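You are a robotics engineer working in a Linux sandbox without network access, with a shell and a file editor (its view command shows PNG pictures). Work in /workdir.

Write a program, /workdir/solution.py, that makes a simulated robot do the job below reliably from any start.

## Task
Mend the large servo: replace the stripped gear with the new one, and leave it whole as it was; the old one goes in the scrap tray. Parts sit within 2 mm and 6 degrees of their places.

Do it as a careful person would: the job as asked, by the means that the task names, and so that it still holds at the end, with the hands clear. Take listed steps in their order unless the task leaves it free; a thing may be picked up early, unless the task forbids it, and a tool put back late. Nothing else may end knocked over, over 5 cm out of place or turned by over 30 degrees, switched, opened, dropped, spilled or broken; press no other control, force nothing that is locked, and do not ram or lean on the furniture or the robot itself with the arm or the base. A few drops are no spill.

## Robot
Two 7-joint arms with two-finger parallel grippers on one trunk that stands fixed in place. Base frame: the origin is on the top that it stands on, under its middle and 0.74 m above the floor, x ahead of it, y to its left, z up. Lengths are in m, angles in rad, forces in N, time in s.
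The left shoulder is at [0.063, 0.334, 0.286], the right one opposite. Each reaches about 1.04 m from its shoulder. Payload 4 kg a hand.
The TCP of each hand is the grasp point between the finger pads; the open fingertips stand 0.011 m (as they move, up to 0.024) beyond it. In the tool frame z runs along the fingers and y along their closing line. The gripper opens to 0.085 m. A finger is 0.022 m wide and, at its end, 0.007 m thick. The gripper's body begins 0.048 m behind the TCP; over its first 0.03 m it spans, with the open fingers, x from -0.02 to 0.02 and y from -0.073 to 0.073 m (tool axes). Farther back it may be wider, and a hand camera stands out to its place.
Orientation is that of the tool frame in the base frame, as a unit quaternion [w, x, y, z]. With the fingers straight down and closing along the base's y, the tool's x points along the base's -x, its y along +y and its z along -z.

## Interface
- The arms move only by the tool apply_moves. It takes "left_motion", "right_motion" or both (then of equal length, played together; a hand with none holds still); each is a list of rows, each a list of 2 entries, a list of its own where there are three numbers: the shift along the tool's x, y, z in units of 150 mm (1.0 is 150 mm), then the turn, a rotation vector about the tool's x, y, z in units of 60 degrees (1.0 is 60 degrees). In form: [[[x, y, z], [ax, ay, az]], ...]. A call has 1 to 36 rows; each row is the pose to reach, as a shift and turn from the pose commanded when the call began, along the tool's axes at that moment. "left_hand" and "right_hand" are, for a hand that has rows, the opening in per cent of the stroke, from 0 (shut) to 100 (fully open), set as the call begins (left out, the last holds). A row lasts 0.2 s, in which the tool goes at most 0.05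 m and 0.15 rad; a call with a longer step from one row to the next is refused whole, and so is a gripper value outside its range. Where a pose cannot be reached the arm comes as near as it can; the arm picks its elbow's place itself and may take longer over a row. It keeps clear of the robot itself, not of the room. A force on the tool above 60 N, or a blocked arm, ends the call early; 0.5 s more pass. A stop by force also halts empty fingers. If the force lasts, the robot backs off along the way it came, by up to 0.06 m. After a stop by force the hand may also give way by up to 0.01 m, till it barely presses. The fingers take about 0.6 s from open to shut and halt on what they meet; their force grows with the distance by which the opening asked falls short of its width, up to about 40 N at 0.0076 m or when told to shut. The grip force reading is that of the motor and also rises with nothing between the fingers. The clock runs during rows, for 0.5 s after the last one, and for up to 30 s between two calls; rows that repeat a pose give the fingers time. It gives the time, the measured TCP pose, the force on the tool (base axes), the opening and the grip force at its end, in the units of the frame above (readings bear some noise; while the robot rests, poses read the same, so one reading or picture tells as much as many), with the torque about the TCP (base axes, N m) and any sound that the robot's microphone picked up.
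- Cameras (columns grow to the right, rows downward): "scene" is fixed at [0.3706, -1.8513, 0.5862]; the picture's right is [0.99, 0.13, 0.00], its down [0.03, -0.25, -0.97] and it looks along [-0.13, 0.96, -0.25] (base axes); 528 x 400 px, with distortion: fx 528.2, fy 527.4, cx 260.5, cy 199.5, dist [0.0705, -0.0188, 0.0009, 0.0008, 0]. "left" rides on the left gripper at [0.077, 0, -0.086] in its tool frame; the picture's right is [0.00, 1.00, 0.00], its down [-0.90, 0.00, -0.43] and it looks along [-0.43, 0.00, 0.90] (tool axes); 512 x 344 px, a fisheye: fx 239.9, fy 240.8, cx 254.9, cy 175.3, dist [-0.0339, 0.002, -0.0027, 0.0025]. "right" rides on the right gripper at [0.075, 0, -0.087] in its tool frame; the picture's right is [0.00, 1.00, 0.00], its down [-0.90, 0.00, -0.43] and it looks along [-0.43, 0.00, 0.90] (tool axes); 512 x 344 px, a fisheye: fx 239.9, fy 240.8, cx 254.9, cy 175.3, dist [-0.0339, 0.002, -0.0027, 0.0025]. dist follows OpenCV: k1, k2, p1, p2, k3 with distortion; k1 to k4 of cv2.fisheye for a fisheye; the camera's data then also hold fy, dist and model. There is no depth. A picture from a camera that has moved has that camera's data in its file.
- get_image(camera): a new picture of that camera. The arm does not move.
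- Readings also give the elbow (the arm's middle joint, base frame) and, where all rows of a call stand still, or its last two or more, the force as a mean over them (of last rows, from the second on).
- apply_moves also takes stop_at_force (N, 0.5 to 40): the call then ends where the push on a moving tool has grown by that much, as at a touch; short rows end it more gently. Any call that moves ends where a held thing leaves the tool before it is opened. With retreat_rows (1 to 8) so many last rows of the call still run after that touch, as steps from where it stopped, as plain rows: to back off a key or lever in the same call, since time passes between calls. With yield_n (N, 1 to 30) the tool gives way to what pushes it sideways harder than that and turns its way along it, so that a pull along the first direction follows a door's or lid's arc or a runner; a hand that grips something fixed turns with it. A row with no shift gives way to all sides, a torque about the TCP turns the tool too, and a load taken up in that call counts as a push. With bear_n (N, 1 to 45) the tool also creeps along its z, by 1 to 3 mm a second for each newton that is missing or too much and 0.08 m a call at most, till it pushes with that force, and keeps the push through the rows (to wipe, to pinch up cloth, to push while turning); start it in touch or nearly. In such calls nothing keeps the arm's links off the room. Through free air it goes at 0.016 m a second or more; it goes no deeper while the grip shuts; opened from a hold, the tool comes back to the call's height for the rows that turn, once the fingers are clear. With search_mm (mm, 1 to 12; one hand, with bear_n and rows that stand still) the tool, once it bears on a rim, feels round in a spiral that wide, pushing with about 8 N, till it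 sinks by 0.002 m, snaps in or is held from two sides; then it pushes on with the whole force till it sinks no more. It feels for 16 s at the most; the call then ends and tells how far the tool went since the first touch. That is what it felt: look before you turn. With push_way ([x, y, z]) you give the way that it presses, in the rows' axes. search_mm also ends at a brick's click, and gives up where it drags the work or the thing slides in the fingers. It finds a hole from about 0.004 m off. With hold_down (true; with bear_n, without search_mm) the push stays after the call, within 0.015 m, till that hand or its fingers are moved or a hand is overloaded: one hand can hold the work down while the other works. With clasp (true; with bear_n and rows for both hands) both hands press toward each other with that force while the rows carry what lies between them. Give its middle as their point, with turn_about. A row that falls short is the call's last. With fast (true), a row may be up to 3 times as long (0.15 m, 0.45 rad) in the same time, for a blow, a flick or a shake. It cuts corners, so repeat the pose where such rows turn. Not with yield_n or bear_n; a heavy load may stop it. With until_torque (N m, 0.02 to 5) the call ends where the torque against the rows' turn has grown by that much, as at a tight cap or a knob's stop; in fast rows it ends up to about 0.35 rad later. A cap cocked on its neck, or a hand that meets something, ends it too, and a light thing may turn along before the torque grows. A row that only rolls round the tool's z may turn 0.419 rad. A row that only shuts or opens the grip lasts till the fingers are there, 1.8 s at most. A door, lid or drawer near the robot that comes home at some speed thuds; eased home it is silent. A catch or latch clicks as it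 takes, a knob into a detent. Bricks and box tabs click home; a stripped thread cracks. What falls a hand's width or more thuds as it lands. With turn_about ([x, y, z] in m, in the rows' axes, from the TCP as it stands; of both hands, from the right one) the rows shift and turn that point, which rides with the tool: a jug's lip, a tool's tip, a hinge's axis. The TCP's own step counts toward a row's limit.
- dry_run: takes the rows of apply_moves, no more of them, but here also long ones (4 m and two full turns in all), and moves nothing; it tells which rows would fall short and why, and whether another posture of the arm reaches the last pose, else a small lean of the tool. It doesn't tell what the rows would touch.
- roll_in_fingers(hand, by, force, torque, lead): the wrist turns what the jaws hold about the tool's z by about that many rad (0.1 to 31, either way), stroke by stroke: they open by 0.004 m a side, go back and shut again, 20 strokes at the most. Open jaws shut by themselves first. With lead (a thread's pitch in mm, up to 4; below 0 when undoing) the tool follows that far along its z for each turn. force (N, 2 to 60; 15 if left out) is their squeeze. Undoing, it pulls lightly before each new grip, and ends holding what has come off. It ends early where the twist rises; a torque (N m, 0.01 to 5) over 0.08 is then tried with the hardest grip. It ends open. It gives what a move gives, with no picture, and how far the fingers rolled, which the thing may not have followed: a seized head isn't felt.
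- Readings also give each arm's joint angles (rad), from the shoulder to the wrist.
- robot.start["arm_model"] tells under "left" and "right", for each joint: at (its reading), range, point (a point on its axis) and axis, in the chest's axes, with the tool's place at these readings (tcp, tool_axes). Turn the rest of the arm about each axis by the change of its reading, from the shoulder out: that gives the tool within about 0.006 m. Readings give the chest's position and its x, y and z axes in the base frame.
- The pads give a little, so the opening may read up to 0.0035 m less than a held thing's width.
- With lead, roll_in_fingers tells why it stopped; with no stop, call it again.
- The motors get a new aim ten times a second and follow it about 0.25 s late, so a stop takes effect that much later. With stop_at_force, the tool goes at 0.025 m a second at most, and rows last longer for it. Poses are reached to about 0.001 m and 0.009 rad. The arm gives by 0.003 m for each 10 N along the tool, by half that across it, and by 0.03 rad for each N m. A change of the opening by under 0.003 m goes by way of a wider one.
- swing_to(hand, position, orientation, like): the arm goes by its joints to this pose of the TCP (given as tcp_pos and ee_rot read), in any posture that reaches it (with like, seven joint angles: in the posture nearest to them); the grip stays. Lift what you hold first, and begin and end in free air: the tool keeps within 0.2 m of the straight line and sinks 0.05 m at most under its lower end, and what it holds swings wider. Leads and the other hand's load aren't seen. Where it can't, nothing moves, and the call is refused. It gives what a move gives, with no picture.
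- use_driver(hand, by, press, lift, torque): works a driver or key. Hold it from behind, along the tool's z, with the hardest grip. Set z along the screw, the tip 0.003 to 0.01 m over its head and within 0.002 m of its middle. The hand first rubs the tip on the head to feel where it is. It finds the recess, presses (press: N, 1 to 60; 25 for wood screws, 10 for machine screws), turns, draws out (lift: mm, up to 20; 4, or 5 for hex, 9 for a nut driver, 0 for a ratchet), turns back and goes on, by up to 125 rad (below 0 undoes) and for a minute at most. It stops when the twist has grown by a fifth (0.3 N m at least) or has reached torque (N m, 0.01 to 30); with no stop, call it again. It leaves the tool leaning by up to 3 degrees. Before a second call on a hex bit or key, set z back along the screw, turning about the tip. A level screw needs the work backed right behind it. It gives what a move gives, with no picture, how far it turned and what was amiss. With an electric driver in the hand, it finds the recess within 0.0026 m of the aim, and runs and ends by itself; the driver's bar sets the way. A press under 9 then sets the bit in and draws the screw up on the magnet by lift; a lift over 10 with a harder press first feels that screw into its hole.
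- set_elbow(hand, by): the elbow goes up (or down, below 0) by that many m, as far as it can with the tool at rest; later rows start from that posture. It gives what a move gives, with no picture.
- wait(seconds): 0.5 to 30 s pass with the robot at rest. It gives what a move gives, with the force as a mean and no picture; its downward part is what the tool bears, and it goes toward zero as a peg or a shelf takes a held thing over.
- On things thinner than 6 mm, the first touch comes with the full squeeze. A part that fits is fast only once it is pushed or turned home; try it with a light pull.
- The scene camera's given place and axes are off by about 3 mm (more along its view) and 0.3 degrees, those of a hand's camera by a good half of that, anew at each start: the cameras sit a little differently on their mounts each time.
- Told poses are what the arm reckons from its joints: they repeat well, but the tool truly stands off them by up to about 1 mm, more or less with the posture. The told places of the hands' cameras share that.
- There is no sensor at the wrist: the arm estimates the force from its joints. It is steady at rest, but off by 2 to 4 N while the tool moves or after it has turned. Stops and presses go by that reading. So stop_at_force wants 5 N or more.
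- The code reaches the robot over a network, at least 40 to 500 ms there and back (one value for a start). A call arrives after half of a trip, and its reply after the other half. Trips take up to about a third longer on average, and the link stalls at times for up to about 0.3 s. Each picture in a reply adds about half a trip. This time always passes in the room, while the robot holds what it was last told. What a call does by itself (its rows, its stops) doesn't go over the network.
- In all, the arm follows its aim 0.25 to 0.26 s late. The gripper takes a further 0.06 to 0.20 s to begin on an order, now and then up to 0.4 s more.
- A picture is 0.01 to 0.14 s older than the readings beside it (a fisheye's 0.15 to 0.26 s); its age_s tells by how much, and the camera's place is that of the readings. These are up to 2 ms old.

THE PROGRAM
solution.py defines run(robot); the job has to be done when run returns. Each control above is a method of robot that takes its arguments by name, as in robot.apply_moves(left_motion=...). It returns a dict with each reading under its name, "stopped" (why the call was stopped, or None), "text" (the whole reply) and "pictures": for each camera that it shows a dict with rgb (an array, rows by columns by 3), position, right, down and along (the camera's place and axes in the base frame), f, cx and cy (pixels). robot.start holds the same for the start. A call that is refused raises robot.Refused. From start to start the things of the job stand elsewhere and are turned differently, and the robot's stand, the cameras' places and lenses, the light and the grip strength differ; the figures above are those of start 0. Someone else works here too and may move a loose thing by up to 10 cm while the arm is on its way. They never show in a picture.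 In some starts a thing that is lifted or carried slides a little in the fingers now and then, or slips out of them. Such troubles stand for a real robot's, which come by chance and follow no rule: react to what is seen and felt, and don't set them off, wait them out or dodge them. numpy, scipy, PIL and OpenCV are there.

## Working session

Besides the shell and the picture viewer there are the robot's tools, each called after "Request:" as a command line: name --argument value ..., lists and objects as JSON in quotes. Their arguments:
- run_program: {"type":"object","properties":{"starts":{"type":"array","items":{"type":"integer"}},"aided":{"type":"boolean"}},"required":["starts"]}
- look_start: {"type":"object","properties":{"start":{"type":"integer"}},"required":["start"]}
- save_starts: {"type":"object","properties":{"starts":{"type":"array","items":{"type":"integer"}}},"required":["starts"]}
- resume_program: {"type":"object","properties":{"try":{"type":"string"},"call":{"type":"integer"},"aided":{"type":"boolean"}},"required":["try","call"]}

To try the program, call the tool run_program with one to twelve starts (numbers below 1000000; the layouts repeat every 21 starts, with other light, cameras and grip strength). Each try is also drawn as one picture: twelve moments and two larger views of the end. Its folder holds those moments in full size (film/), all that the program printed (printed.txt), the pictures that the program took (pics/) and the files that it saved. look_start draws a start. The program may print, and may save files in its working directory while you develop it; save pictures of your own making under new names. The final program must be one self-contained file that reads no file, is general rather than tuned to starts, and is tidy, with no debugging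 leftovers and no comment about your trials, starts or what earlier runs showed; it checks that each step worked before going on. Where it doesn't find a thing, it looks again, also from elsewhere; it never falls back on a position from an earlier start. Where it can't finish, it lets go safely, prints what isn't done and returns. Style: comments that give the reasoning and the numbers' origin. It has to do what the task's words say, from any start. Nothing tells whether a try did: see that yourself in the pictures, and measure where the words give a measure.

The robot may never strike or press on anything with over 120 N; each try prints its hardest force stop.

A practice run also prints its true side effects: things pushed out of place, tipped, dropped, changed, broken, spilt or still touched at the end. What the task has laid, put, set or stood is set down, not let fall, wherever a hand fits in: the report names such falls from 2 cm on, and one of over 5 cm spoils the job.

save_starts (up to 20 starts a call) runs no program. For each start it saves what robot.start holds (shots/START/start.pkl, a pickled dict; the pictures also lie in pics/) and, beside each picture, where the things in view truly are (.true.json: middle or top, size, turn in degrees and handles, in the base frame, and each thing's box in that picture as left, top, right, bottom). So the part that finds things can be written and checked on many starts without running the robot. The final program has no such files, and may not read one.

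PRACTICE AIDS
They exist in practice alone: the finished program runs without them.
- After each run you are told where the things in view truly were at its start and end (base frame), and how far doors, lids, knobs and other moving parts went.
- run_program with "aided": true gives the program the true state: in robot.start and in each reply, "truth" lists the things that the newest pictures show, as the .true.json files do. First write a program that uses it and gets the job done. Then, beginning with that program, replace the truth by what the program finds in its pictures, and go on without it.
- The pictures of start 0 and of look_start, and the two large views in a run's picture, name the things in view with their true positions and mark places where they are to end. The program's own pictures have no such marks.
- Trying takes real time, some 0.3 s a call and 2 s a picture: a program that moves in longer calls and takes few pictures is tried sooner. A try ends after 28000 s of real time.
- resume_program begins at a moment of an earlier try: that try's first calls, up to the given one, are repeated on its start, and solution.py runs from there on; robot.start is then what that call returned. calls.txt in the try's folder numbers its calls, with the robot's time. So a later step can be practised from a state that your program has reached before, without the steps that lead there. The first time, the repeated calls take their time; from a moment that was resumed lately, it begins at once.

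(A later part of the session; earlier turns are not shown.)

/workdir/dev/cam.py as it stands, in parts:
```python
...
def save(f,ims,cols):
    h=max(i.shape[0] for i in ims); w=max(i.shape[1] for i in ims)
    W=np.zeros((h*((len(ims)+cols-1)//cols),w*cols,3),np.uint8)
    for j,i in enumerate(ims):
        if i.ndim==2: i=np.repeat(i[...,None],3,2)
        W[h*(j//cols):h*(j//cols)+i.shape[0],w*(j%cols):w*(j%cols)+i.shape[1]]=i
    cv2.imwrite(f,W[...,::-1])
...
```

Request:
run_program --starts '[1008,1009,1010,1011,1012,1013,1014,1015,1016,1019,1020,1025]'

```text
start 1008: the program ran to its end; ended at 473 s after 230 calls; force stops 0; side effects: none; picture: runs/022_start1008/film.png
truly, at the start (base frame, m): new gear middle [0.071, -0.227, 0.012], turned 65.0 degrees; gear cover middle [0.123, -0.23, 0.062], turned 90.0 degrees; drive wheel middle [0.123, -0.214, 0.086], turned 90.0 degrees; scrap top [0.262, -0.112, 0.004], turned 114.0 degrees; puzzle piece middle [0.223, -0.621, 0.009], turned 3.0 degrees; scrap tray middle [0.262, -0.112, 0.012], turned 114.0 degrees; gear holder middle [0.214, -0.41, 0.011], turned 84.0 degrees; puzzle piece middle [0.223, -0.718, 0.009], turned 179.0 degrees
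truly, at the end (base frame, m): gear cover middle [0.123, -0.23, 0.062], turned 89.0 degrees; drive wheel middle [0.123, -0.215, 0.086], turned 90.0 degrees; stripped gear middle [0.263, -0.112, 0.012], turned 60.0 degrees; scrap top [0.262, -0.112, 0.004], turned 114.0 degrees; puzzle piece middle [0.223, -0.718, 0.009], turned 179.0 degrees; puzzle piece middle [0.083, -0.718, 0.009], turned -1.0 degrees; puzzle piece middle [0.223, -0.621, 0.009], turned 3.0 degrees; small dish middle [0.073, -0.62, 0.011], turned 90.0 degrees; puzzle piece middle [0.223, -0.815, 0.009], turned 87.0 degrees; puzzle piece middle [0.083, -0.815, 0.009], turned 92.0 degrees; gear holder middle [0.214, -0.41, 0.011], turned 84.0 degrees
The servo is mended, and the stripped gear lies in the scrap tray.

start 1009: the program ran to its end; ended at 386 s after 189 calls; force stops 0; side effects: none; picture: runs/022_start1009/film.png
truly, at the start (base frame, m): new gear middle [0.161, 0.321, 0.008], turned 45.0 degrees; gear cover middle [0.177, 0.03, 0.062], turned -90.0 degrees; drive wheel middle [0.177, 0.014, 0.086], turned -90.0 degrees; scrap top [0.275, -0.013, 0.004], turned 92.0 degrees; leaflet middle [0.504, 0.001, 0.133], turned -94.0 degrees; small dish middle [0.227, 0.42, 0.011], turned -90.0 degrees; scrap tray middle [0.275, -0.013, 0.012], turned 92.0 degrees; puzzle piece middle [0.217, 0.518, 0.009], turned 179.0 degrees; trackball ball middle [0.238, -0.247, 0.025], turned 179.0 degrees; small dish middle [0.238, -0.247, 0.011], turned -84.0 degrees
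truly, at the end (base frame, m): new gear middle [0.177, 0.033, 0.06], turned -45.0 degrees; gear cover middle [0.177, 0.03, 0.062], turned -90.0 degrees; drive wheel middle [0.177, 0.014, 0.086], turned -91.0 degrees; stripped gear middle [0.275, -0.014, 0.012], turned -120.0 degrees; scrap top [0.275, -0.013, 0.004], turned 92.0 degrees; position card middle [0.466, -0.435, 0.124], turned -90.0 degrees; puzzle piece middle [0.217, 0.615, 0.009], turned -88.0 degrees; puzzle piece middle [0.077, 0.615, 0.009], turned -93.0 degrees; puzzle piece middle [0.217, 0.518, 0.009], turned 179.0 degrees; puzzle piece middle [0.077, 0.518, 0.009], turned -1.0 degrees; puzzle piece middle [0.077, 0.421, 0.009], turned -177.0 degrees; small dish middle [0.227, 0.42, 0.011], turned -90.0 degrees; trackball ball middle [0.238, -0.247, 0.025], turned 179.0 degrees; small dish middle [0.238, -0.247, 0.011], turned -84.0 degrees
The servo is mended, and the stripped gear lies in the scrap tray.

start 1010: the program ran to its end; ended at 283 s after 182 calls; force stops 0; side effects: none; picture: runs/022_start1010/film.png
truly, at the start (base frame, m): new gear middle [0.266, 0.554, 0.008], turned -84.0 degrees; gear cover middle [0.173, 0.52, 0.062], turned 90.0 degrees; drive wheel middle [0.173, 0.536, 0.086], turned 90.0 degrees; scrap top [0.093, 0.598, 0.004], turned 62.0 degrees; trackball ball middle [0.099, 0.749, 0.025], turned 16.0 degrees; small dish middle [0.099, 0.749, 0.011], turned 113.0 degrees; puzzle piece middle [0.273, 0.032, 0.009], turned 179.0 degrees; puzzle piece middle [0.273, 0.129, 0.009], turned 3.0 degrees; puzzle piece middle [0.273, -0.065, 0.009], turned 87.0 degrees; scrap tray middle [0.093, 0.598, 0.012], turned 62.0 degrees;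 puzzle piece middle [0.133, 0.032, 0.009], turned -1.0 degrees; puzzle piece middle [0.133, -0.065, 0.009], turned 92.0 degrees; small dish middle [0.123, 0.13, 0.011], turned 90.0 degrees; position card middle [-0.116, 0.985, 0.124], turned 90.0 degrees; gear holder middle [0.22, 0.323, 0.011], turned 117.0 degrees
truly, at the end (base frame, m): gear cover middle [0.173, 0.52, 0.062], turned 90.0 degrees; drive wheel middle [0.173, 0.535, 0.086], turned 90.0 degrees; stripped gear middle [0.094, 0.598, 0.012], turned 120.0 degrees; scrap top [0.093, 0.598, 0.004], turned 62.0 degrees; trackball ball middle [0.099, 0.749, 0.025], turned 16.0 degrees; small dish middle [0.099, 0.749, 0.011], turned 113.0 degrees; scrap tray middle [0.093, 0.598, 0.012], turned 62.0 degrees; leaflet middle [-0.119, 0.442, 0.133], turned 84.0 degrees; puzzle piece middle [0.273, -0.065, 0.009], turned 87.0 degrees
The servo is mended, and the stripped gear lies in the scrap tray.

start 1011: the program ran to its end; ended at 349 s after 196 calls; force stops 0; side effects: none; picture: runs/022_start1011/film.png
truly, at the start (base frame, m): new gear middle [0.119, 0.22, 0.02], turned -101.0 degrees; gear cover middle [0.177, 0.03, 0.062], turned -90.0 degrees; drive wheel middle [0.177, 0.014, 0.086], turned -90.0 degrees; scrap top [0.067, -0.151, 0.004], turned -92.0 degrees; leaflet middle [0.461, 0.106, 0.133], turned -91.0 degrees; trackball ball middle [0.246, -0.151, 0.025], turned 167.0 degrees; small dish middle [0.246, -0.151, 0.011], turned -96.0 degrees; small dish middle [0.227, 0.42, 0.011], turned -90.0 degrees; gear holder middle [0.136, 0.198, 0.011], turned -112.0 degrees; position card middle [0.466, -0.435, 0.124], turned -90.0 degrees; puzzle piece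 middle [0.217, 0.518, 0.009], turned 179.0 degrees
truly, at the end (base frame, m): new gear middle [0.177, 0.033, 0.06], turned -17.0 degrees; gear cover middle [0.177, 0.03, 0.062], turned -90.0 degrees; drive wheel middle [0.177, 0.014, 0.086], turned -90.0 degrees; stripped gear middle [0.067, -0.151, 0.012], turned -89.0 degrees; scrap top [0.067, -0.151, 0.004], turned -92.0 degrees; position card middle [0.466, -0.435, 0.124], turned -90.0 degrees; puzzle piece middle [0.217, 0.615, 0.009], turned -88.0 degrees; puzzle piece middle [0.077, 0.615, 0.009], turned -93.0 degrees; puzzle piece middle [0.217, 0.518, 0.009], turned 179.0 degrees; puzzle piece middle [0.077, 0.518, 0.009], turned -1.0 degrees; puzzle piece middle [0.077, 0.421, 0.009], turned -177.0 degrees; small dish middle [0.227, 0.42, 0.011], turned -90.0 degrees
The servo is mended, and the stripped gear lies in the scrap tray.

start 1012: the program ran to its end; ended at 352 s after 204 calls; force stops 0; side effects: none; picture: runs/022_start1012/film.png
truly, at the start (base frame, m): new gear middle [0.258, -0.01, 0.008], turned 113.0 degrees; gear cover middle [0.177, 0.03, 0.062], turned -90.0 degrees; drive wheel middle [0.177, 0.014, 0.086], turned -90.0 degrees; scrap top [0.198, -0.187, 0.004], turned -79.0 degrees; leaflet middle [0.498, 0.025, 0.133], turned -90.0 degrees; trackball ball middle [0.327, -0.087, 0.025], turned 179.0 degrees; small dish middle [0.327, -0.087, 0.011], turned -84.0 degrees; position card middle [0.466, -0.435, 0.124], turned -90.0 degrees; scrap tray middle [0.198, -0.187, 0.012], turned -79.0 degrees; small dish middle [0.227, 0.42, 0.011], turned -90.0 degrees
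truly, at the end (base frame, m): new gear middle [0.177, 0.033, 0.06], turned -141.0 degrees; gear cover middle [0.177, 0.03, 0.062], turned -90.0 degrees; drive wheel middle [0.177, 0.014, 0.086], turned -90.0 degrees; position card middle [0.466, -0.435, 0.124], turned -90.0 degrees; puzzle piece middle [0.217, 0.615, 0.009], turned -88.0 degrees; puzzle piece middle [0.077, 0.615, 0.009], turned -93.0 degrees; puzzle piece middle [0.217, 0.518, 0.009], turned 179.0 degrees; puzzle piece middle [0.077, 0.518, 0.009], turned -1.0 degrees; puzzle piece middle [0.077, 0.421, 0.009], turned -177.0 degrees; small dish middle [0.227, 0.42, 0.011], turned -90.0 degrees
Trying again: the new gear is no longer where it was.
The servo is mended, and the stripped gear lies in the scrap tray.

start 1013: the program ran to its end; ended at 345 s after 212 calls; force stops 0; side effects: none; picture: runs/022_start1013/film.png
truly, at the start (base frame, m): new gear middle [0.217, 0.014, 0.008], turned 166.0 degrees; gear cover middle [0.127, 0.03, 0.062], turned -90.0 degrees; drive wheel middle [0.127, 0.014, 0.086], turned -90.0 degrees; scrap top [0.099, -0.204, 0.004], turned -54.0 degrees; leaflet middle [0.429, 0.069, 0.133], turned -95.0 degrees; position card middle [0.416, -0.435, 0.124], turned -90.0 degrees; trackball ball middle [0.26, -0.085, 0.025], turned -173.0 degrees; small dish middle [0.26, -0.085, 0.011], turned -76.0 degrees
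truly, at the end (base frame, m): new gear middle [0.127, 0.033, 0.06], turned 137.0 degrees; output gear middle [0.127, 0.014, 0.069], turned -89.0 degrees; gear cover middle [0.127, 0.03, 0.062], turned -90.0 degrees; drive wheel middle [0.127, 0.014, 0.086], turned -89.0 degrees; stripped gear middle [0.1, -0.204, 0.012], turned -30.0 degrees; scrap top [0.099, -0.204, 0.004], turned -54.0 degrees; position card middle [0.416, -0.435, 0.124], turned -90.0 degrees; puzzle piece middle [0.167, 0.615, 0.009], turned -88.0 degrees; puzzle piece middle [0.027, 0.615, 0.009], turned -93.0 degrees; puzzle piece middle [0.167, 0.518, 0.009], turned 179.0 degrees; puzzle piece middle [0.027, 0.518, 0.009], turned -1.0 degrees; small dish middle [0.177, 0.42, 0.011], turned -90.0 degrees; puzzle piece middle [0.027, 0.421, 0.009], turned -177.0 degrees
Trying again: the drive wheel is no longer where it was.
The servo is mended, and the stripped gear lies in the scrap tray.

start 1014: the program ran to its end; ended at 438 s after 223 calls; force stops 0; side effects: none; picture: runs/022_start1014/film.png
truly, at the start (base frame, m): new gear middle [0.095, -0.154, 0.008], turned 88.0 degrees; gear cover middle [0.123, -0.23, 0.062], turned 90.0 degrees; drive wheel middle [0.123, -0.214, 0.086], turned 90.0 degrees; scrap top [0.135, -0.009, 0.004], turned 65.0 degrees; gear holder middle [0.248, -0.42, 0.011], turned 130.0 degrees; puzzle piece middle [0.223, -0.621, 0.009], turned 3.0 degrees
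truly, at the end (base frame, m): output gear middle [0.123, -0.215, 0.069], turned 95.0 degrees; gear cover middle [0.123, -0.23, 0.062], turned 90.0 degrees; drive wheel middle [0.123, -0.215, 0.086], turned 90.0 degrees; stripped gear middle [0.136, -0.009, 0.012], turned 30.0 degrees; scrap top [0.135, -0.009, 0.004], turned 65.0 degrees; puzzle piece middle [0.223, -0.718, 0.009], turned 179.0 degrees; puzzle piece middle [0.083, -0.718, 0.009], turned -1.0 degrees; puzzle piece middle [0.223, -0.621, 0.009], turned 3.0 degrees; small dish middle [0.073, -0.62, 0.011], turned 90.0 degrees; puzzle piece middle [0.223, -0.815, 0.009], turned 87.0 degrees; puzzle piece middle [0.083, -0.815, 0.009], turned 92.0 degrees; gear holder middle [0.248, -0.42, 0.011], turned 130.0 degrees
Trying again: the output gear slipped out of the fingers.
The servo is mended, and the stripped gear lies in the scrap tray.

start 1015: the program ran to its end; ended at 308 s after 190 calls; force stops 0; side effects: none; picture: runs/022_start1015/film.png
truly, at the start (base frame, m): new gear middle [0.064, 0.237, 0.008], turned 51.0 degrees; gear cover middle [0.177, 0.03, 0.062], turned -90.0 degrees; drive wheel middle [0.177, 0.014, 0.086], turned -90.0 degrees; scrap top [0.133, -0.146, 0.004], turned -58.0 degrees; leaflet middle [0.366, 0.134, 0.133], turned -91.0 degrees; trackball ball middle [0.295, -0.176, 0.025], turned 154.0 degrees; small dish middle [0.295, -0.176, 0.011], turned -109.0 degrees; position card middle [0.466, -0.435, 0.124], turned -90.0 degrees; gear holder middle [0.2, 0.225, 0.011], turned -100.0 degrees; small dish middle [0.227, 0.42, 0.011], turned -90.0 degrees; scrap tray middle [0.133, -0.146, 0.012], turned -58.0 degrees
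truly, at the end (base frame, m): gear cover middle [0.177, 0.03, 0.062], turned -90.0 degrees; drive wheel middle [0.177, 0.014, 0.086], turned -90.0 degrees; stripped gear middle [0.134, -0.145, 0.012], turned -90.0 degrees; scrap top [0.133, -0.146, 0.004], turned -58.0 degrees; position card middle [0.466, -0.435, 0.124], turned -90.0 degrees; puzzle piece middle [0.217, 0.615, 0.009], turned -88.0 degrees; puzzle piece middle [0.077, 0.615, 0.009], turned -93.0 degrees; puzzle piece middle [0.217, 0.518, 0.009], turned 179.0 degrees; puzzle piece middle [0.077, 0.518, 0.009], turned -1.0 degrees; puzzle piece middle [0.077, 0.421, 0.009], turned -177.0 degrees; small dish middle [0.227, 0.42, 0.011], turned -90.0 degrees
The servo is mended, and the stripped gear lies in the scrap tray.

start 1016: the program ran to its end; ended at 338 s after 189 calls; force stops 0; side effects: none; picture: runs/022_start1016/film.png
truly, at the start (base frame, m): new gear middle [0.204, 0.071, 0.008], turned -47.0 degrees; gear cover middle [0.127, 0.03, 0.062], turned -90.0 degrees; drive wheel middle [0.127, 0.014, 0.086], turned -90.0 degrees; scrap top [0.11, -0.124, 0.004], turned -65.0 degrees; leaflet middle [0.446, 0.055, 0.133], turned -92.0 degrees; trackball ball middle [0.281, -0.053, 0.025], turned 150.0 degrees; position card middle [0.416, -0.435, 0.124], turned -90.0 degrees; small dish middle [0.281, -0.053, 0.011], turned -113.0 degrees
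truly, at the end (base frame, m): new gear middle [0.127, 0.033, 0.06], turned -126.0 degrees; gear cover middle [0.127, 0.03, 0.062], turned -90.0 degrees; drive wheel middle [0.127, 0.014, 0.086], turned -90.0 degrees; stripped gear middle [0.11, -0.123, 0.012], turned -90.0 degrees; scrap top [0.11, -0.124, 0.004], turned -65.0 degrees; position card middle [0.416, -0.435, 0.124], turned -90.0 degrees; puzzle piece middle [0.167, 0.615, 0.009], turned -88.0 degrees; puzzle piece middle [0.027, 0.615, 0.009], turned -93.0 degrees; puzzle piece middle [0.167, 0.518, 0.009], turned 179.0 degrees; puzzle piece middle [0.027, 0.518, 0.009], turned -1.0 degrees; small dish middle [0.177, 0.42, 0.011], turned -90.0 degrees; puzzle piece middle [0.027, 0.421, 0.009], turned -177.0 degrees
The servo is mended, and the stripped gear lies in the scrap tray.

start 1019: the program ran to its end; ended at 326 s after 207 calls; force stops 0; side effects: none; picture: runs/022_start1019/film.png
truly, at the start (base frame, m): new gear middle [0.124, 0.007, 0.011], turned 0.0 degrees; gear cover middle [0.177, 0.03, 0.062], turned -90.0 degrees; drive wheel middle [0.177, 0.014, 0.086], turned -90.0 degrees; scrap top [0.274, 0.076, 0.004], turned -76.0 degrees; leaflet middle [0.449, 0.009, 0.133], turned -89.0 degrees; trackball ball middle [0.24, -0.149, 0.025], turned -177.0 degrees; small dish middle [0.24, -0.149, 0.011], turned -80.0 degrees; scrap tray middle [0.274, 0.076, 0.012], turned -76.0 degrees; position card middle [0.466, -0.435, 0.124], turned -90.0 degrees
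truly, at the end (base frame, m): gear cover middle [0.177, 0.03, 0.062], turned -90.0 degrees; drive wheel middle [0.177, 0.014, 0.086], turned -91.0 degrees; stripped gear middle [0.275, 0.076, 0.012], turned -90.0 degrees; scrap top [0.274, 0.076, 0.004], turned -76.0 degrees; position card middle [0.466, -0.435, 0.124], turned -90.0 degrees; puzzle piece middle [0.217, 0.615, 0.009], turned -88.0 degrees; puzzle piece middle [0.077, 0.615, 0.009], turned -93.0 degrees; puzzle piece middle [0.217, 0.518, 0.009], turned 179.0 degrees; puzzle piece middle [0.077, 0.518, 0.009], turned -1.0 degrees; puzzle piece middle [0.077, 0.421, 0.009], turned -177.0 degrees; small dish middle [0.227, 0.42, 0.011], turned -90.0 degrees
The servo is mended, and the stripped gear lies in the scrap tray.

start 1020: the program ran to its end; ended at 356 s after 227 calls; force stops 0; side effects: none; picture: runs/022_start1020/film.png
truly, at the start (base frame, m): new gear middle [0.056, 0.134, 0.014], turned 162.0 degrees; gear cover middle [0.127, 0.08, 0.062], turned -90.0 degrees; drive wheel middle [0.127, 0.064, 0.086], turned -90.0 degrees; scrap top [0.144, -0.131, 0.004], turned -71.0 degrees; leaflet middle [0.366, 0.165, 0.133], turned -82.0 degrees; trackball ball middle [0.261, -0.119, 0.025], turned 173.0 degrees; small dish middle [0.261, -0.119, 0.011], turned -91.0 degrees; scrap tray middle [0.144, -0.131, 0.012], turned -71.0 degrees; small dish middle [0.177, 0.47, 0.011], turned -90.0 degrees; puzzle piece middle [0.167, 0.568, 0.009], turned 179.0 degrees; position card middle [0.416, -0.385, 0.124], turned -90.0 degrees
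truly, at the end (base frame, m): gear cover middle [0.127, 0.08, 0.062], turned -90.0 degrees; drive wheel middle [0.127, 0.064, 0.086], turned -89.0 degrees; stripped gear middle [0.144, -0.13, 0.012], turned -121.0 degrees; scrap top [0.144, -0.131, 0.004], turned -71.0 degrees; position card middle [0.416, -0.385, 0.124], turned -90.0 degrees; puzzle piece middle [0.167, 0.665, 0.009], turned -88.0 degrees; puzzle piece middle [0.167, 0.568, 0.009], turned 179.0 degrees; puzzle piece middle [0.027, 0.665, 0.009], turned -93.0 degrees; puzzle piece middle [0.027, 0.568, 0.009], turned -1.0 degrees; small dish middle [0.177, 0.47, 0.011], turned -90.0 degrees; puzzle piece middle [0.027, 0.471, 0.009], turned -177.0 degrees
Trying again: the gear cover is no longer where it was.
The servo is mended, and the stripped gear lies in the scrap tray.

start 1025: the program ran to its end; ended at 315 s after 197 calls; force stops 0; side effects: none; picture: runs/022_start1025/film.png
truly, at the start (base frame, m): new gear middle [0.094, 0.258, 0.008], turned -14.0 degrees; gear cover middle [0.177, 0.03, 0.062], turned -90.0 degrees; drive wheel middle [0.177, 0.014, 0.086], turned -90.0 degrees; scrap top [0.279, -0.059, 0.004], turned -91.0 degrees; leaflet middle [0.452, 0.073, 0.133], turned -88.0 degrees; scrap tray middle [0.279, -0.059, 0.012], turned -91.0 degrees; trackball ball middle [0.267, -0.24, 0.025], turned 178.0 degrees; small dish middle [0.267, -0.24, 0.011], turned -85.0 degrees; small dish middle [0.227, 0.42, 0.011], turned -90.0 degrees; position card middle [0.466, -0.435, 0.124], turned -90.0 degrees
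truly, at the end (base frame, m): gear cover middle [0.177, 0.03, 0.062], turned -90.0 degrees; drive wheel middle [0.177, 0.015, 0.086], turned -94.0 degrees; stripped gear middle [0.278, -0.059, 0.012], turned -119.0 degrees; scrap top [0.279, -0.059, 0.004], turned -91.0 degrees; position card middle [0.466, -0.435, 0.124], turned -90.0 degrees; puzzle piece middle [0.217, 0.615, 0.009], turned -88.0 degrees; puzzle piece middle [0.077, 0.615, 0.009], turned -93.0 degrees; puzzle piece middle [0.217, 0.518, 0.009], turned 179.0 degrees; puzzle piece middle [0.077, 0.518, 0.009], turned -1.0 degrees; puzzle piece middle [0.077, 0.421, 0.009], turned -177.0 degrees; small dish middle [0.227, 0.42, 0.011], turned -90.0 degrees; trackball ball middle [0.267, -0.24, 0.025], turned 178.0 degrees; small dish middle [0.267, -0.24, 0.011], turned -85.0 degrees
The servo is mended, and the stripped gear lies in the scrap tray.
```

```bash
cd /workdir && cmp solution.py keep/v5.py && wc -l solution.py && ls runs | tail -15 && ls runs/022_start1012
```

```text
1777 solution.py
020_start184
020_start187
021_start176
022_start1008
022_start1009
022_start1010
022_start1011
022_start1012
022_start1013
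022_start1014
022_start1015
022_start1016
022_start1019
022_start1020
022_start1025
calls.txt
film
film.png
pics
printed.txt
solution.py
```

```bash
cd /workdir && sed -n 1,420p solution.py
```

```text
"""Mend the large servo: put the new gear in place of the stripped one.

The order is the leaflet's: the drive wheel, the gear cover and the output gear come off and are
set on the bench, the stripped gear goes into the scrap tray, the new gear goes on its pin, and
the rest goes back in reverse.

Things are found by fitting their silhouettes to the hand cameras' pictures. The same pictures
give a map of the free air, and the arms move only within that. Parts are set down and seated by
touch, and are known to be fast by the sound of their snap. A step that fails a check is begun
again from a new look, which is also how a part is got back that has slipped or been moved.

Lengths are in m, angles in rad, and places in the base frame unless something else is said.
"""
import copy
import itertools
from collections import namedtuple

import cv2
import numpy as np
from scipy import ndimage
from scipy.spatial.transform import Rotation

# ======================================================================
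# Geometry
# ======================================================================

UP = np.array([0.0, 0.0, 1.0])
FINGERS_DOWN = np.diag([1.0, -1.0, -1.0])


def unit(v):
    return v / (np.linalg.norm(v, axis=-1, keepdims=True) + 1e-12)


def wrap(angle, period=2 * np.pi):
    return (angle + period / 2) % period - period / 2


def turn(rotvec):
    return Rotation.from_rotvec(rotvec).as_matrix()


def turn_of(matrix):
    return Rotation.from_matrix(matrix).as_rotvec()


def turn_z(angle):
    return turn(np.multiply.outer(angle, UP))


def turn_y(angle):
    return turn(np.multiply.outer(angle, [0.0, 1.0, 0.0]))


def tip_over(axis):
    """The shortest turn (a rotation vector) that takes the vertical to this axis."""
    return unit(np.cross(UP, axis)) * np.arccos(np.clip(axis[2], -1, 1))


def tool_down(yaw, lean=0.0):
    """Tool axes with the fingers down and the camera on the side that yaw names.

    A lean above 0 turns the tool about its closing line so that the camera rises.
    """
    return turn_z(yaw) @ FINGERS_DOWN @ turn_y(lean)


def combinations(*choices):
    """All combinations of the choices, as one array for each."""
    return [np.array(column) for column in zip(*itertools.product(*choices))]


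def all_round(count):
    return np.arange(count) * 2 * np.pi / count


def distance_to_segment(points, a, b):
    a, b = np.asarray(a, float), np.asarray(b, float)
    along = np.clip((points - a) @ (b - a) / ((b - a) @ (b - a)), 0, 1)
    return np.linalg.norm(points - a - along[..., None] * (b - a), axis=-1)


class Pose:
    """A place p and axes R (as columns), or a whole array of them."""

    def __init__(self, p, R=np.eye(3)):
        shape = np.broadcast_shapes(np.shape(p)[:-1], np.shape(R)[:-2])
        self.p = np.broadcast_to(p, shape + (3,)).astype(float)
        self.R = np.broadcast_to(R, shape + (3, 3)).astype(float)

    def __getitem__(self, index):
        return Pose(self.p[index], self.R[index])

    def __mul__(self, other):
        return Pose(self.apply(other.p), self.R @ other.R)

    def inverse(self):
        return Pose(-self.R.T @ self.p, self.R.T)

    def apply(self, points):
        return np.einsum("...ij,...j->...i", self.R, points) + self.p

    def shifted(self, by):
        return Pose(self.p + by, self.R)

    def raised(self, by):
        return self.shifted(np.multiply.outer(by, UP))

    @property
    def axis(self):
        return self.R[..., 2]

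    @property
    def tilt(self):
        return np.arccos(np.clip(self.R[..., 2, 2], -1, 1))

    @property
    def yaw(self):
        return np.arctan2(self.R[..., 1, 0], self.R[..., 0, 0])


def apart(a, b):
    """The distance between two poses, seen from above."""
    return np.linalg.norm((a.p - b.p)[..., :2], axis=-1)


# ======================================================================
# The things of the job (sizes measured in the hand cameras' pictures)
# ======================================================================

def cylinder(diameter, bottom, top, x=0.0):
    angles = np.arange(24) * np.pi / 12
    rim = diameter / 2 * np.c_[np.cos(angles), np.sin(angles)] + [x, 0]
    return np.vstack([np.c_[rim, np.full(24, z)] for z in (bottom, top)])


def box(length, width, bottom, top):
    return np.array(list(itertools.product((-length / 2, length / 2), (-width / 2, width / 2), (bottom, top))))


def rounded(length, width, radius, z):
    corners = box(length - 2 * radius, width - 2 * radius, 0, 0)[::2]
    return np.vstack([corner + cylinder(2 * radius, z, z)[:24:2] for corner in corners])


class Thing:
    """Convex pieces of one colour, in a frame at the middle of its foot.

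    hubs: pieces that can't be told by their colour.
    holes: those that show as dark dots, each as (x, z, diameter, +1 if it faces up or -1).
    """

    def __init__(self, name, colour, pieces, hubs=(), holes=()):
        self.name, self.colour, self.pieces, self.hubs, self._holes = name, colour, pieces, hubs, holes
        self.corners = np.vstack([*pieces, *hubs])
        self.solids = pieces             # what a hand has to keep out of
        self.radius = np.hypot(*self.corners[:, :2].T).max()
        self.half_width = self.corners[:, 1].max()
        self.round = self.radius < 1.05 * self.half_width
        widest = max(pieces, key=lambda piece: piece[:, 1].max())
        self.middle = widest[:, 2].mean() * UP
        self.pose = None                 # None while it is held, or it isn't known where it lies
        self.last_pose = None
        self.seated = False              # on the servo

    def lose(self):
        self.pose, self.last_pose, self.seated = None, self.pose, False

    @property
    def holes(self):
        """On the servo a pin or the shaft fills them."""
        return () if self.seated else self._holes

    @property
    def place(self):
        return self.pose.apply(self.middle)


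class Part(Thing):
    """A part of the servo.

    seat: its foot in the servo's frame.   grip: the width at which it is held upright.
    tips: the height on it that the fingertips stay above.
    engages: how far above its seat it meets the pin or shaft that guides it.
    snaps: it has to be pressed home.
    """

    def __init__(self, name, colour, pieces, seat, grip, tips, engages, snaps=False, **shape):
        super().__init__(name, colour, pieces, **shape)
        self.seat, self.grip, self.tips, self.engages = Pose(seat), grip, tips, engages
        self.snaps = snaps


# The servo's frame lies on the bench under the cover's middle, with x toward the wheel.
OUTPUT_X, MIDDLE_X, DECK = 0.016, -0.003, 0.052
TRAY_FLOOR = 0.004


def make_parts():
    """The wheel, the cover, the output gear, the stripped gear and the new gear."""
    middle_gear = dict(pieces=[cylinder(0.0245, 0, 0.006), cylinder(0.0105, 0.006, 0.016)],
                       holes=[(0, 0.016, 0.004, 1), (0, 0, 0.004, -1)],
                       seat=(MIDDLE_X, 0, DECK), grip=0.01, tips=0.008, engages=0.016)
    return (Part("drive wheel", "yellow", [cylinder(0.015, 0, 0.0075), cylinder(0.028, 0.0075, 0.0155)],
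                 holes=[(0, 0, 0.0075, -1)],
                 seat=(OUTPUT_X, 0, 0.078), grip=0.028, tips=0.005, engages=0.008, snaps=True),
            Part("gear cover", "red", [box(0.068, 0.036, 0, 0.0235), cylinder(0.015, 0.0235, 0.026, OUTPUT_X)],
                 holes=[(OUTPUT_X, 0.026, 0.009, 1)],
                 seat=(0, 0, 0.049), grip=0.036, tips=0.007, engages=0.017, snaps=True),
            Part("output gear", "yellow", [cylinder(0.0243, 0.0065, 0.0125), cylinder(0.008, 0.0125, 0.026),
                                           cylinder(0.0062, 0.026, 0.0335)],
                 hubs=[cylinder(0.011, 0, 0.0065)], seat=(OUTPUT_X, 0, DECK), grip=0.008, tips=0.0185, engages=0.012),
            Part("stripped gear", "plain", **middle_gear),
            Part("new gear", "plain", **middle_gear))


def make_servo():
    """What stays when it is stripped down: lugs, base plate, clamps, tabs, case and pins."""
    return Thing("servo", "blue",
                 [box(0.16, 0.023, 0, 0.006), box(0.12, 0.08, 0, 0.006), box(0.06, 0.052, 0, 0.024),
                  box(0.088, 0.028, 0.032, 0.037), box(0.068, 0.036, 0, DECK), box(0.046, 0.006, DECK, 0.068)])


def make_tray():
    tray = Thing("scrap tray", "steel",
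                 [np.vstack([rounded(0.092, 0.072, 0.01, 0.0), rounded(0.1, 0.08, 0.01, 0.024)])])
    tray.solids = [box(0.1, 0.08, 0, TRAY_FLOOR - 0.002)]
    for side in (-1, 1):
        tray.solids += [box(0.006, 0.08, 0, 0.024) + [side * 0.047, 0, 0],
                        box(0.1, 0.006, 0, 0.024) + [0, side * 0.037, 0]]
    return tray


# ======================================================================
# Seeing
# ======================================================================

# The green bench top in a picture in which white things come out grey. Each picture is
# scaled to this, which takes out the light's strength and the camera's colour cast.
BENCH_COLOUR = np.array([93.0, 118.0, 96.0], np.float32)


def ramp(value, zero, one):
    return np.clip((value - zero) / (one - zero), 0, 1)


def sample(image, pixels):
    """The image at these (..., 2) pixel places; 0 outside it."""
    grid = pixels.reshape(len(pixels), -1, 2).astype(np.float32)
    values = cv2.remap(image, grid, None, cv2.INTER_LINEAR)
    return values.reshape(pixels.shape[:-1] + image.shape[2:])


def disc(radius):
    """A round kernel with this radius in cells."""
    span = np.arange(-int(np.ceil(radius)), int(np.ceil(radius)) + 1)
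    return (np.hypot(*np.meshgrid(span, span)) <= radius).astype(np.uint8)


def blot(image, pixels):
    cv2.fillConvexPoly(image, cv2.convexHull(np.round(pixels).astype(np.int32)), 0)


class View:
    """A hand camera's picture. mount is the correction of that camera's place, in the tool frame."""

    def __init__(self, picture, tool, opening, mount, bare_points, pillars):
        self.picture, self.tool, self.mount = picture, tool, mount
        self.axes = np.array([picture["right"], picture["down"], picture["along"]], float)
        rgb = cv2.GaussianBlur(picture["rgb"].astype(np.float32), (0, 0), 0.7)
        self.seen = self._unhidden(opening, pillars)
        pixels = self.project(bare_points)
        bench = sample(rgb, pixels)[sample(self.seen, pixels) > 0.99] + 1
        if len(bench) > 20:
            # Some of these points are hidden behind things, and are less green for it.
            green = np.log(bench) @ [-0.5, 1, -0.5]
            rgb *= BENCH_COLOUR / np.median(bench[green > np.percentile(green, 80) - 0.08], axis=0)
        self.bright = rgb.mean(2) / BENCH_COLOUR.mean()
        # Ratios of the channels don't change in a shadow; the 6 keeps the grain of dark pixels down.
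        red, green, blue = cv2.split(np.log(rgb + 6))
        self.red_green, self.green_blue = red - green, green - blue
        self._likeness = {}

    @property
    def position(self):
        return self.picture["position"] + self.tool.R @ self.mount

    def scale(self, point):
        """Pixels to a metre there."""
        return self.picture["f"] / np.linalg.norm(point - self.position)

    def project(self, points):
        x, y, z = np.moveaxis((points - self.position) @ self.axes.T, -1, 0)
        aside = np.hypot(x, y) + 1e-9
        angle = np.minimum(np.arctan2(aside, z), 1.5)
        scale = angle * np.polyval(np.r_[self.picture["dist"][::-1], 1], angle ** 2) / aside
        return np.stack([self.picture["cx"] + self.picture["f"] * x * scale,
                         self.picture["cy"] + self.picture["fy"] * y * scale], -1)

    def _unhidden(self, opening, pillars):
        """1 where the picture shows the room: inside the lens's circle, and beside the fingers
        and the pillars (the trunk and the arms' feet, which are as grey as a gear)."""
        rows, columns = self.picture["rgb"].shape[:2]
        seen = np.zeros((rows, columns), np.float32)
        cv2.circle(seen, (round(self.picture["cx"]), round(self.picture["cy"])), columns // 2 - 6, 1, -1)
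        half, tip = opening / 2, finger_reach(opening)
        pad = list(itertools.product((-0.011, 0.011), (half, half + 0.007), (tip - 0.001, tip - 0.04)))
        back = list(itertools.product((-0.008, 0.008), (half, half + 0.016), (tip - 0.006, tip - 0.04)))
        links = [(x, y, z) for x in (-0.021, 0.021) for y, z in
                 ((half, tip - 0.04), (half + 0.034, tip - 0.046), (0.075, -0.06), (0.004, -0.07))]
        palm = list(itertools.product((-0.021, 0.021), (0, 0.04), (-0.046, -0.075)))
        for corners, side in itertools.product((pad, back, links, palm), (-1, 1)):
            blot(seen, self.project(self.tool.apply(np.multiply(corners, [1, side, 1]))))
        for a, b, radius in pillars:
            for centre in np.linspace(a, b, 2 + int(1.5 * np.linalg.norm(np.subtract(a, b)) / radius)):
                sight = unit(centre - self.position)
                if sight @ self.axes[2] > 0.2:
                    blot(seen, self.project(Pose(centre, turn(tip_over(sight))).apply(cylinder(2 * radius, 0, 0))))
        return cv2.erode(seen, disc(1))

    def past(self, things, level):
        """This view, less what these things hide of anything that lies at this height."""
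        view = copy.copy(self)
        view.seen = self.seen.copy()
        for thing in things:
            for corners in map(thing.pose.apply, thing.pieces):
                if corners[:, 2].max() > level and (unit(corners - self.position) @ self.axes[2]).min() > 0.1:
                    corners[:, 2] = np.maximum(corners[:, 2], level)
                    blot(view.seen, self.project(corners + 0.002 * unit(corners - corners.mean(0))))
        return view

    def likeness(self, colour):
        """From 0 to 1, how much each pixel looks like this colour. Each ramp lies halfway
        between the readings of that material and of the ones it has to be told from."""
        if colour not in self._likeness:
            rg, gb = self.red_green, self.green_blue
            green, warm = (gb - rg) / 2, rg + gb
            if colour == "bench":
                like = ramp(green, 0.08, 0.15) * ramp(np.abs(warm), 0.4, 0.3) * ramp(self.bright, 0.1, 0.2)
            elif colour == "steel":
                like = ramp(green, 0.16, 0.06) * ramp(warm, 0.55, 0.3) * ramp(warm, -0.45, -0.22)
            elif colour == "plain":     # the white and the grey plastic
                like = (ramp(green, 0.17, 0.09) * ramp(warm, 0.55, 0.35) * ramp(warm, -0.25, -0.08)
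                        * ramp(self.bright, 0.1, 0.25))
            elif colour == "red":
                like = ramp(rg, 0.2, 0.6) * ramp(gb - 0.5 * rg, 0.25, 0.0)
            elif colour == "blue":
                like = ramp(warm, -0.25, -0.45) * ramp(gb, 0.0, -0.15)
            else:   # the yellow plastic and the brass differ only in brightness
                like = ramp(gb, 0.35, 0.8) * ramp(rg - 0.5 * gb, 0.15, -0.05) * ramp(rg, -0.1, 0.05)
            self._likeness[colour] = like.astype(np.float32)
        return self._likeness[colour]

    def outline(self, thing, pose):
        """Points on the thing (base frame) that lie on its silhouette, about 2 pixels apart,
        their pixels, and the silhouette's outward normals there."""
        hulls = []
        for piece in thing.pieces:
            corners = pose.apply(piece)
            pixels = self.project(corners)
            order = cv2.convexHull(pixels.astype(np.float32), returnPoints=False)[:, 0]
            hulls.append((corners[order], pixels[order]))
        points, onward = [], []
        for corners, pixels in hulls:
            edges = np.roll(corners, -1, 0) - corners
            ends = np.r_[0, np.cumsum(np.linalg.norm(np.roll(pixels, -1, 0) - pixels, axis=1))]
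            at = np.interp(np.arange(0.5, ends[-1], 2.0), ends, np.arange(len(ends)))
            edge = at.astype(int)
            here = corners[edge] + (at - edge)[:, None] * edges[edge]
            shown, spots = np.ones(len(here), bool), self.project(here)
            for _, other in hulls:
                if other is not pixels:
                    outward = unit(np.roll(other, -1, 0) - other) @ [[0, -1], [1, 0]]
                    shown &= (spots @ outward.T - (other * outward).sum(1)).max(1) > 0.7
            points.append(here[shown])
            onward.append(edges[edge][shown])
        points, onward = np.vstack(points), np.vstack(onward)
        pixels = self.project(points)
        return points, pixels, unit(self.project(points + 0.01 * onward) - pixels) @ [[0, -1], [1, 0]]

    def edges(self, thing, pose, reach):
        """Where the thing's colour ends, within reach (m) of its silhouette: the points, how their
        pixels move outward per metre that they move, how far out the edge is, and how clear it is."""
        points, pixels, normals = self.outline(thing, pose)
        if not len(points):
            return points, points, np.zeros(0), np.zeros(0)
        span = np.ceil(reach * self.scale(pose.p)) + 3
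        steps = np.arange(-span, span + 0.1, 0.5)
        across = pixels[:, None] + steps[:, None] * normals[:, None]
        drop = -ndimage.gaussian_filter1d(sample(self.likeness(thing.colour), across), 2.0, order=1, mode="nearest")
        drop *= ndimage.minimum_filter1d(sample(self.seen, across), 5) > 0.99
        best = 1 + np.argmax((drop * (1 - 0.4 * (steps / span) ** 2))[:, 1:-1], axis=1)
        before, peak, after = (drop[np.arange(len(drop)), best + k] for k in (-1, 0, 1))
        out = steps[best] + 0.25 * np.clip((after - before) / np.maximum(2 * peak - before - after, 1e-6), -2, 2)
        # A full step in a picture blurred by a pixel falls by about 0.14 in half a pixel.
        clear = ramp(np.minimum(before, after), 0.03, 0.11) * (sample(self.seen, pixels) > 0.99)
        moves = np.stack([((self.project(points + 1e-4 * axis) - pixels) * normals).sum(1) / 1e-4
                          for axis in np.eye(3)], 1)
        return points, moves, out, clear

    def dot(self, thing, hole, pose, reach):
        """The clearest dot within reach (m) of where a hole should show, given like two edges."""
        def shade(pixels):
            return sample(self.bright, pixels) * (0.4 + 0.6 * sample(self.likeness(thing.colour), pixels))

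        x, z, diameter, _ = hole
        point = pose.apply([x, 0, z])
        pixel = self.project(point)
        steps = np.arange(-1, 1.01, 0.1) * (reach * self.scale(point) + 1)
        offsets = np.stack(np.meshgrid(steps, steps), -1).reshape(-1, 2)
        ring = self.project(pose.apply(cylinder(1.6 * diameter, z, z, x)[:24:2])) - pixel
        # A bore is a quarter to two thirds darker than all round it, which a shadow or a flank isn't.
        rim = shade(pixel + offsets[:, None] + ring).min(1)
        depth = 1 - shade(pixel + offsets[:, None] + 0.2 * ring).mean(1) / (rim + 0.01)
        best = np.argmax(depth)
        moves = (self.project(point + 1e-4 * np.eye(3)) - pixel).T / 1e-4
        return np.array([point, point]), moves, offsets[best], np.full(2, ramp(depth[best], 0.05, 0.22))

    def faces(self, hole, pose):
        """From 0 to 1, how well a hole shows; from over 60 degrees aside, or under 3 pixels wide, it doesn't."""
```

View /workdir/runs/022_start1012/film.png

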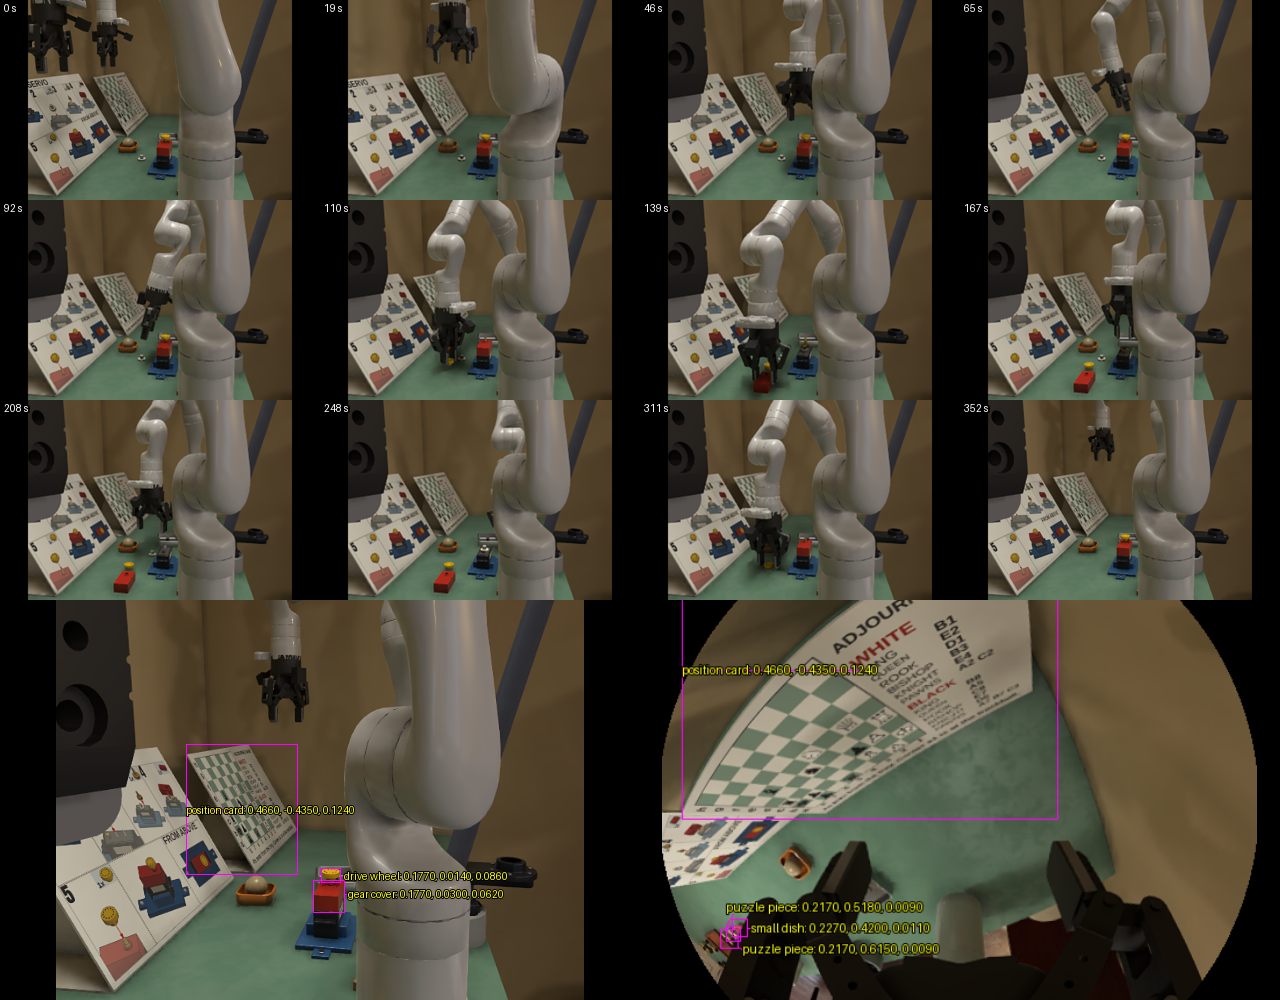

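```bash
cd /workdir && cat runs/022_start1012/printed.txt && ls runs/022_start1012/pics | tail -20 && ls runs/022_start1012/film && tail -25 runs/022_start1012/calls.txt | cut -c1-200
```

```text
Trying again: the new gear is no longer where it was.
The servo is mended, and the stripped gear lies in the scrap tray.
148_right.json
148_right.png
152_right.json
152_right.png
159_right.json
159_right.png
163_right.json
163_right.png
177_right.json
177_right.png
192_right.json
192_right.png
212_right.json
212_right.png
232_right.json
232_right.png
235_right.json
235_right.png
238_right.json
238_right.png
00_0s.png
01_19s.png
02_46s.png
03_65s.png
04_92s.png
05_110s.png
06_139s.png
07_167s.png
08_208s.png
09_248s.png
10_311s.png
11_352s.png
180 311.3 s apply_moves
181 312.9 s apply_moves
182 315.9 s apply_moves
183 318.5 s apply_moves
184 320.9 s apply_moves
185 321.9 s apply_moves
186 324.5 s apply_moves
187 326.0 s apply_moves
188 327.7 s apply_moves
189 329.2 s apply_moves
190 331.7 s apply_moves
191 333.9 s apply_moves
192 335.6 s apply_moves
193 337.4 s apply_moves
194 337.6 s dry_run
195 338.9 s apply_moves
196 339.1 s get_image
197 339.5 s dry_run
198 341.8 s apply_moves
199 342.0 s get_image
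200 342.4 s dry_run
201 345.9 s apply_moves
202 346.1 s get_image
203 350.0 s apply_moves
204 352.2 s apply_moves
```

```bash
cd /workdir && python3 -c "
from PIL import Image
ims=[Image.open(f'runs/022_start1012/pics/{n}_right.png') for n in (232,235,238)]
W=Image.new('RGB',(1024*2,688*2))
for i,im in enumerate(ims): W.paste(im.resize((1024,688),Image.LANCZOS),((i%2)*1024,(i//2)*688))
W.save('dev/chk_1012_end.png')
"
```

```text
(no output)
```

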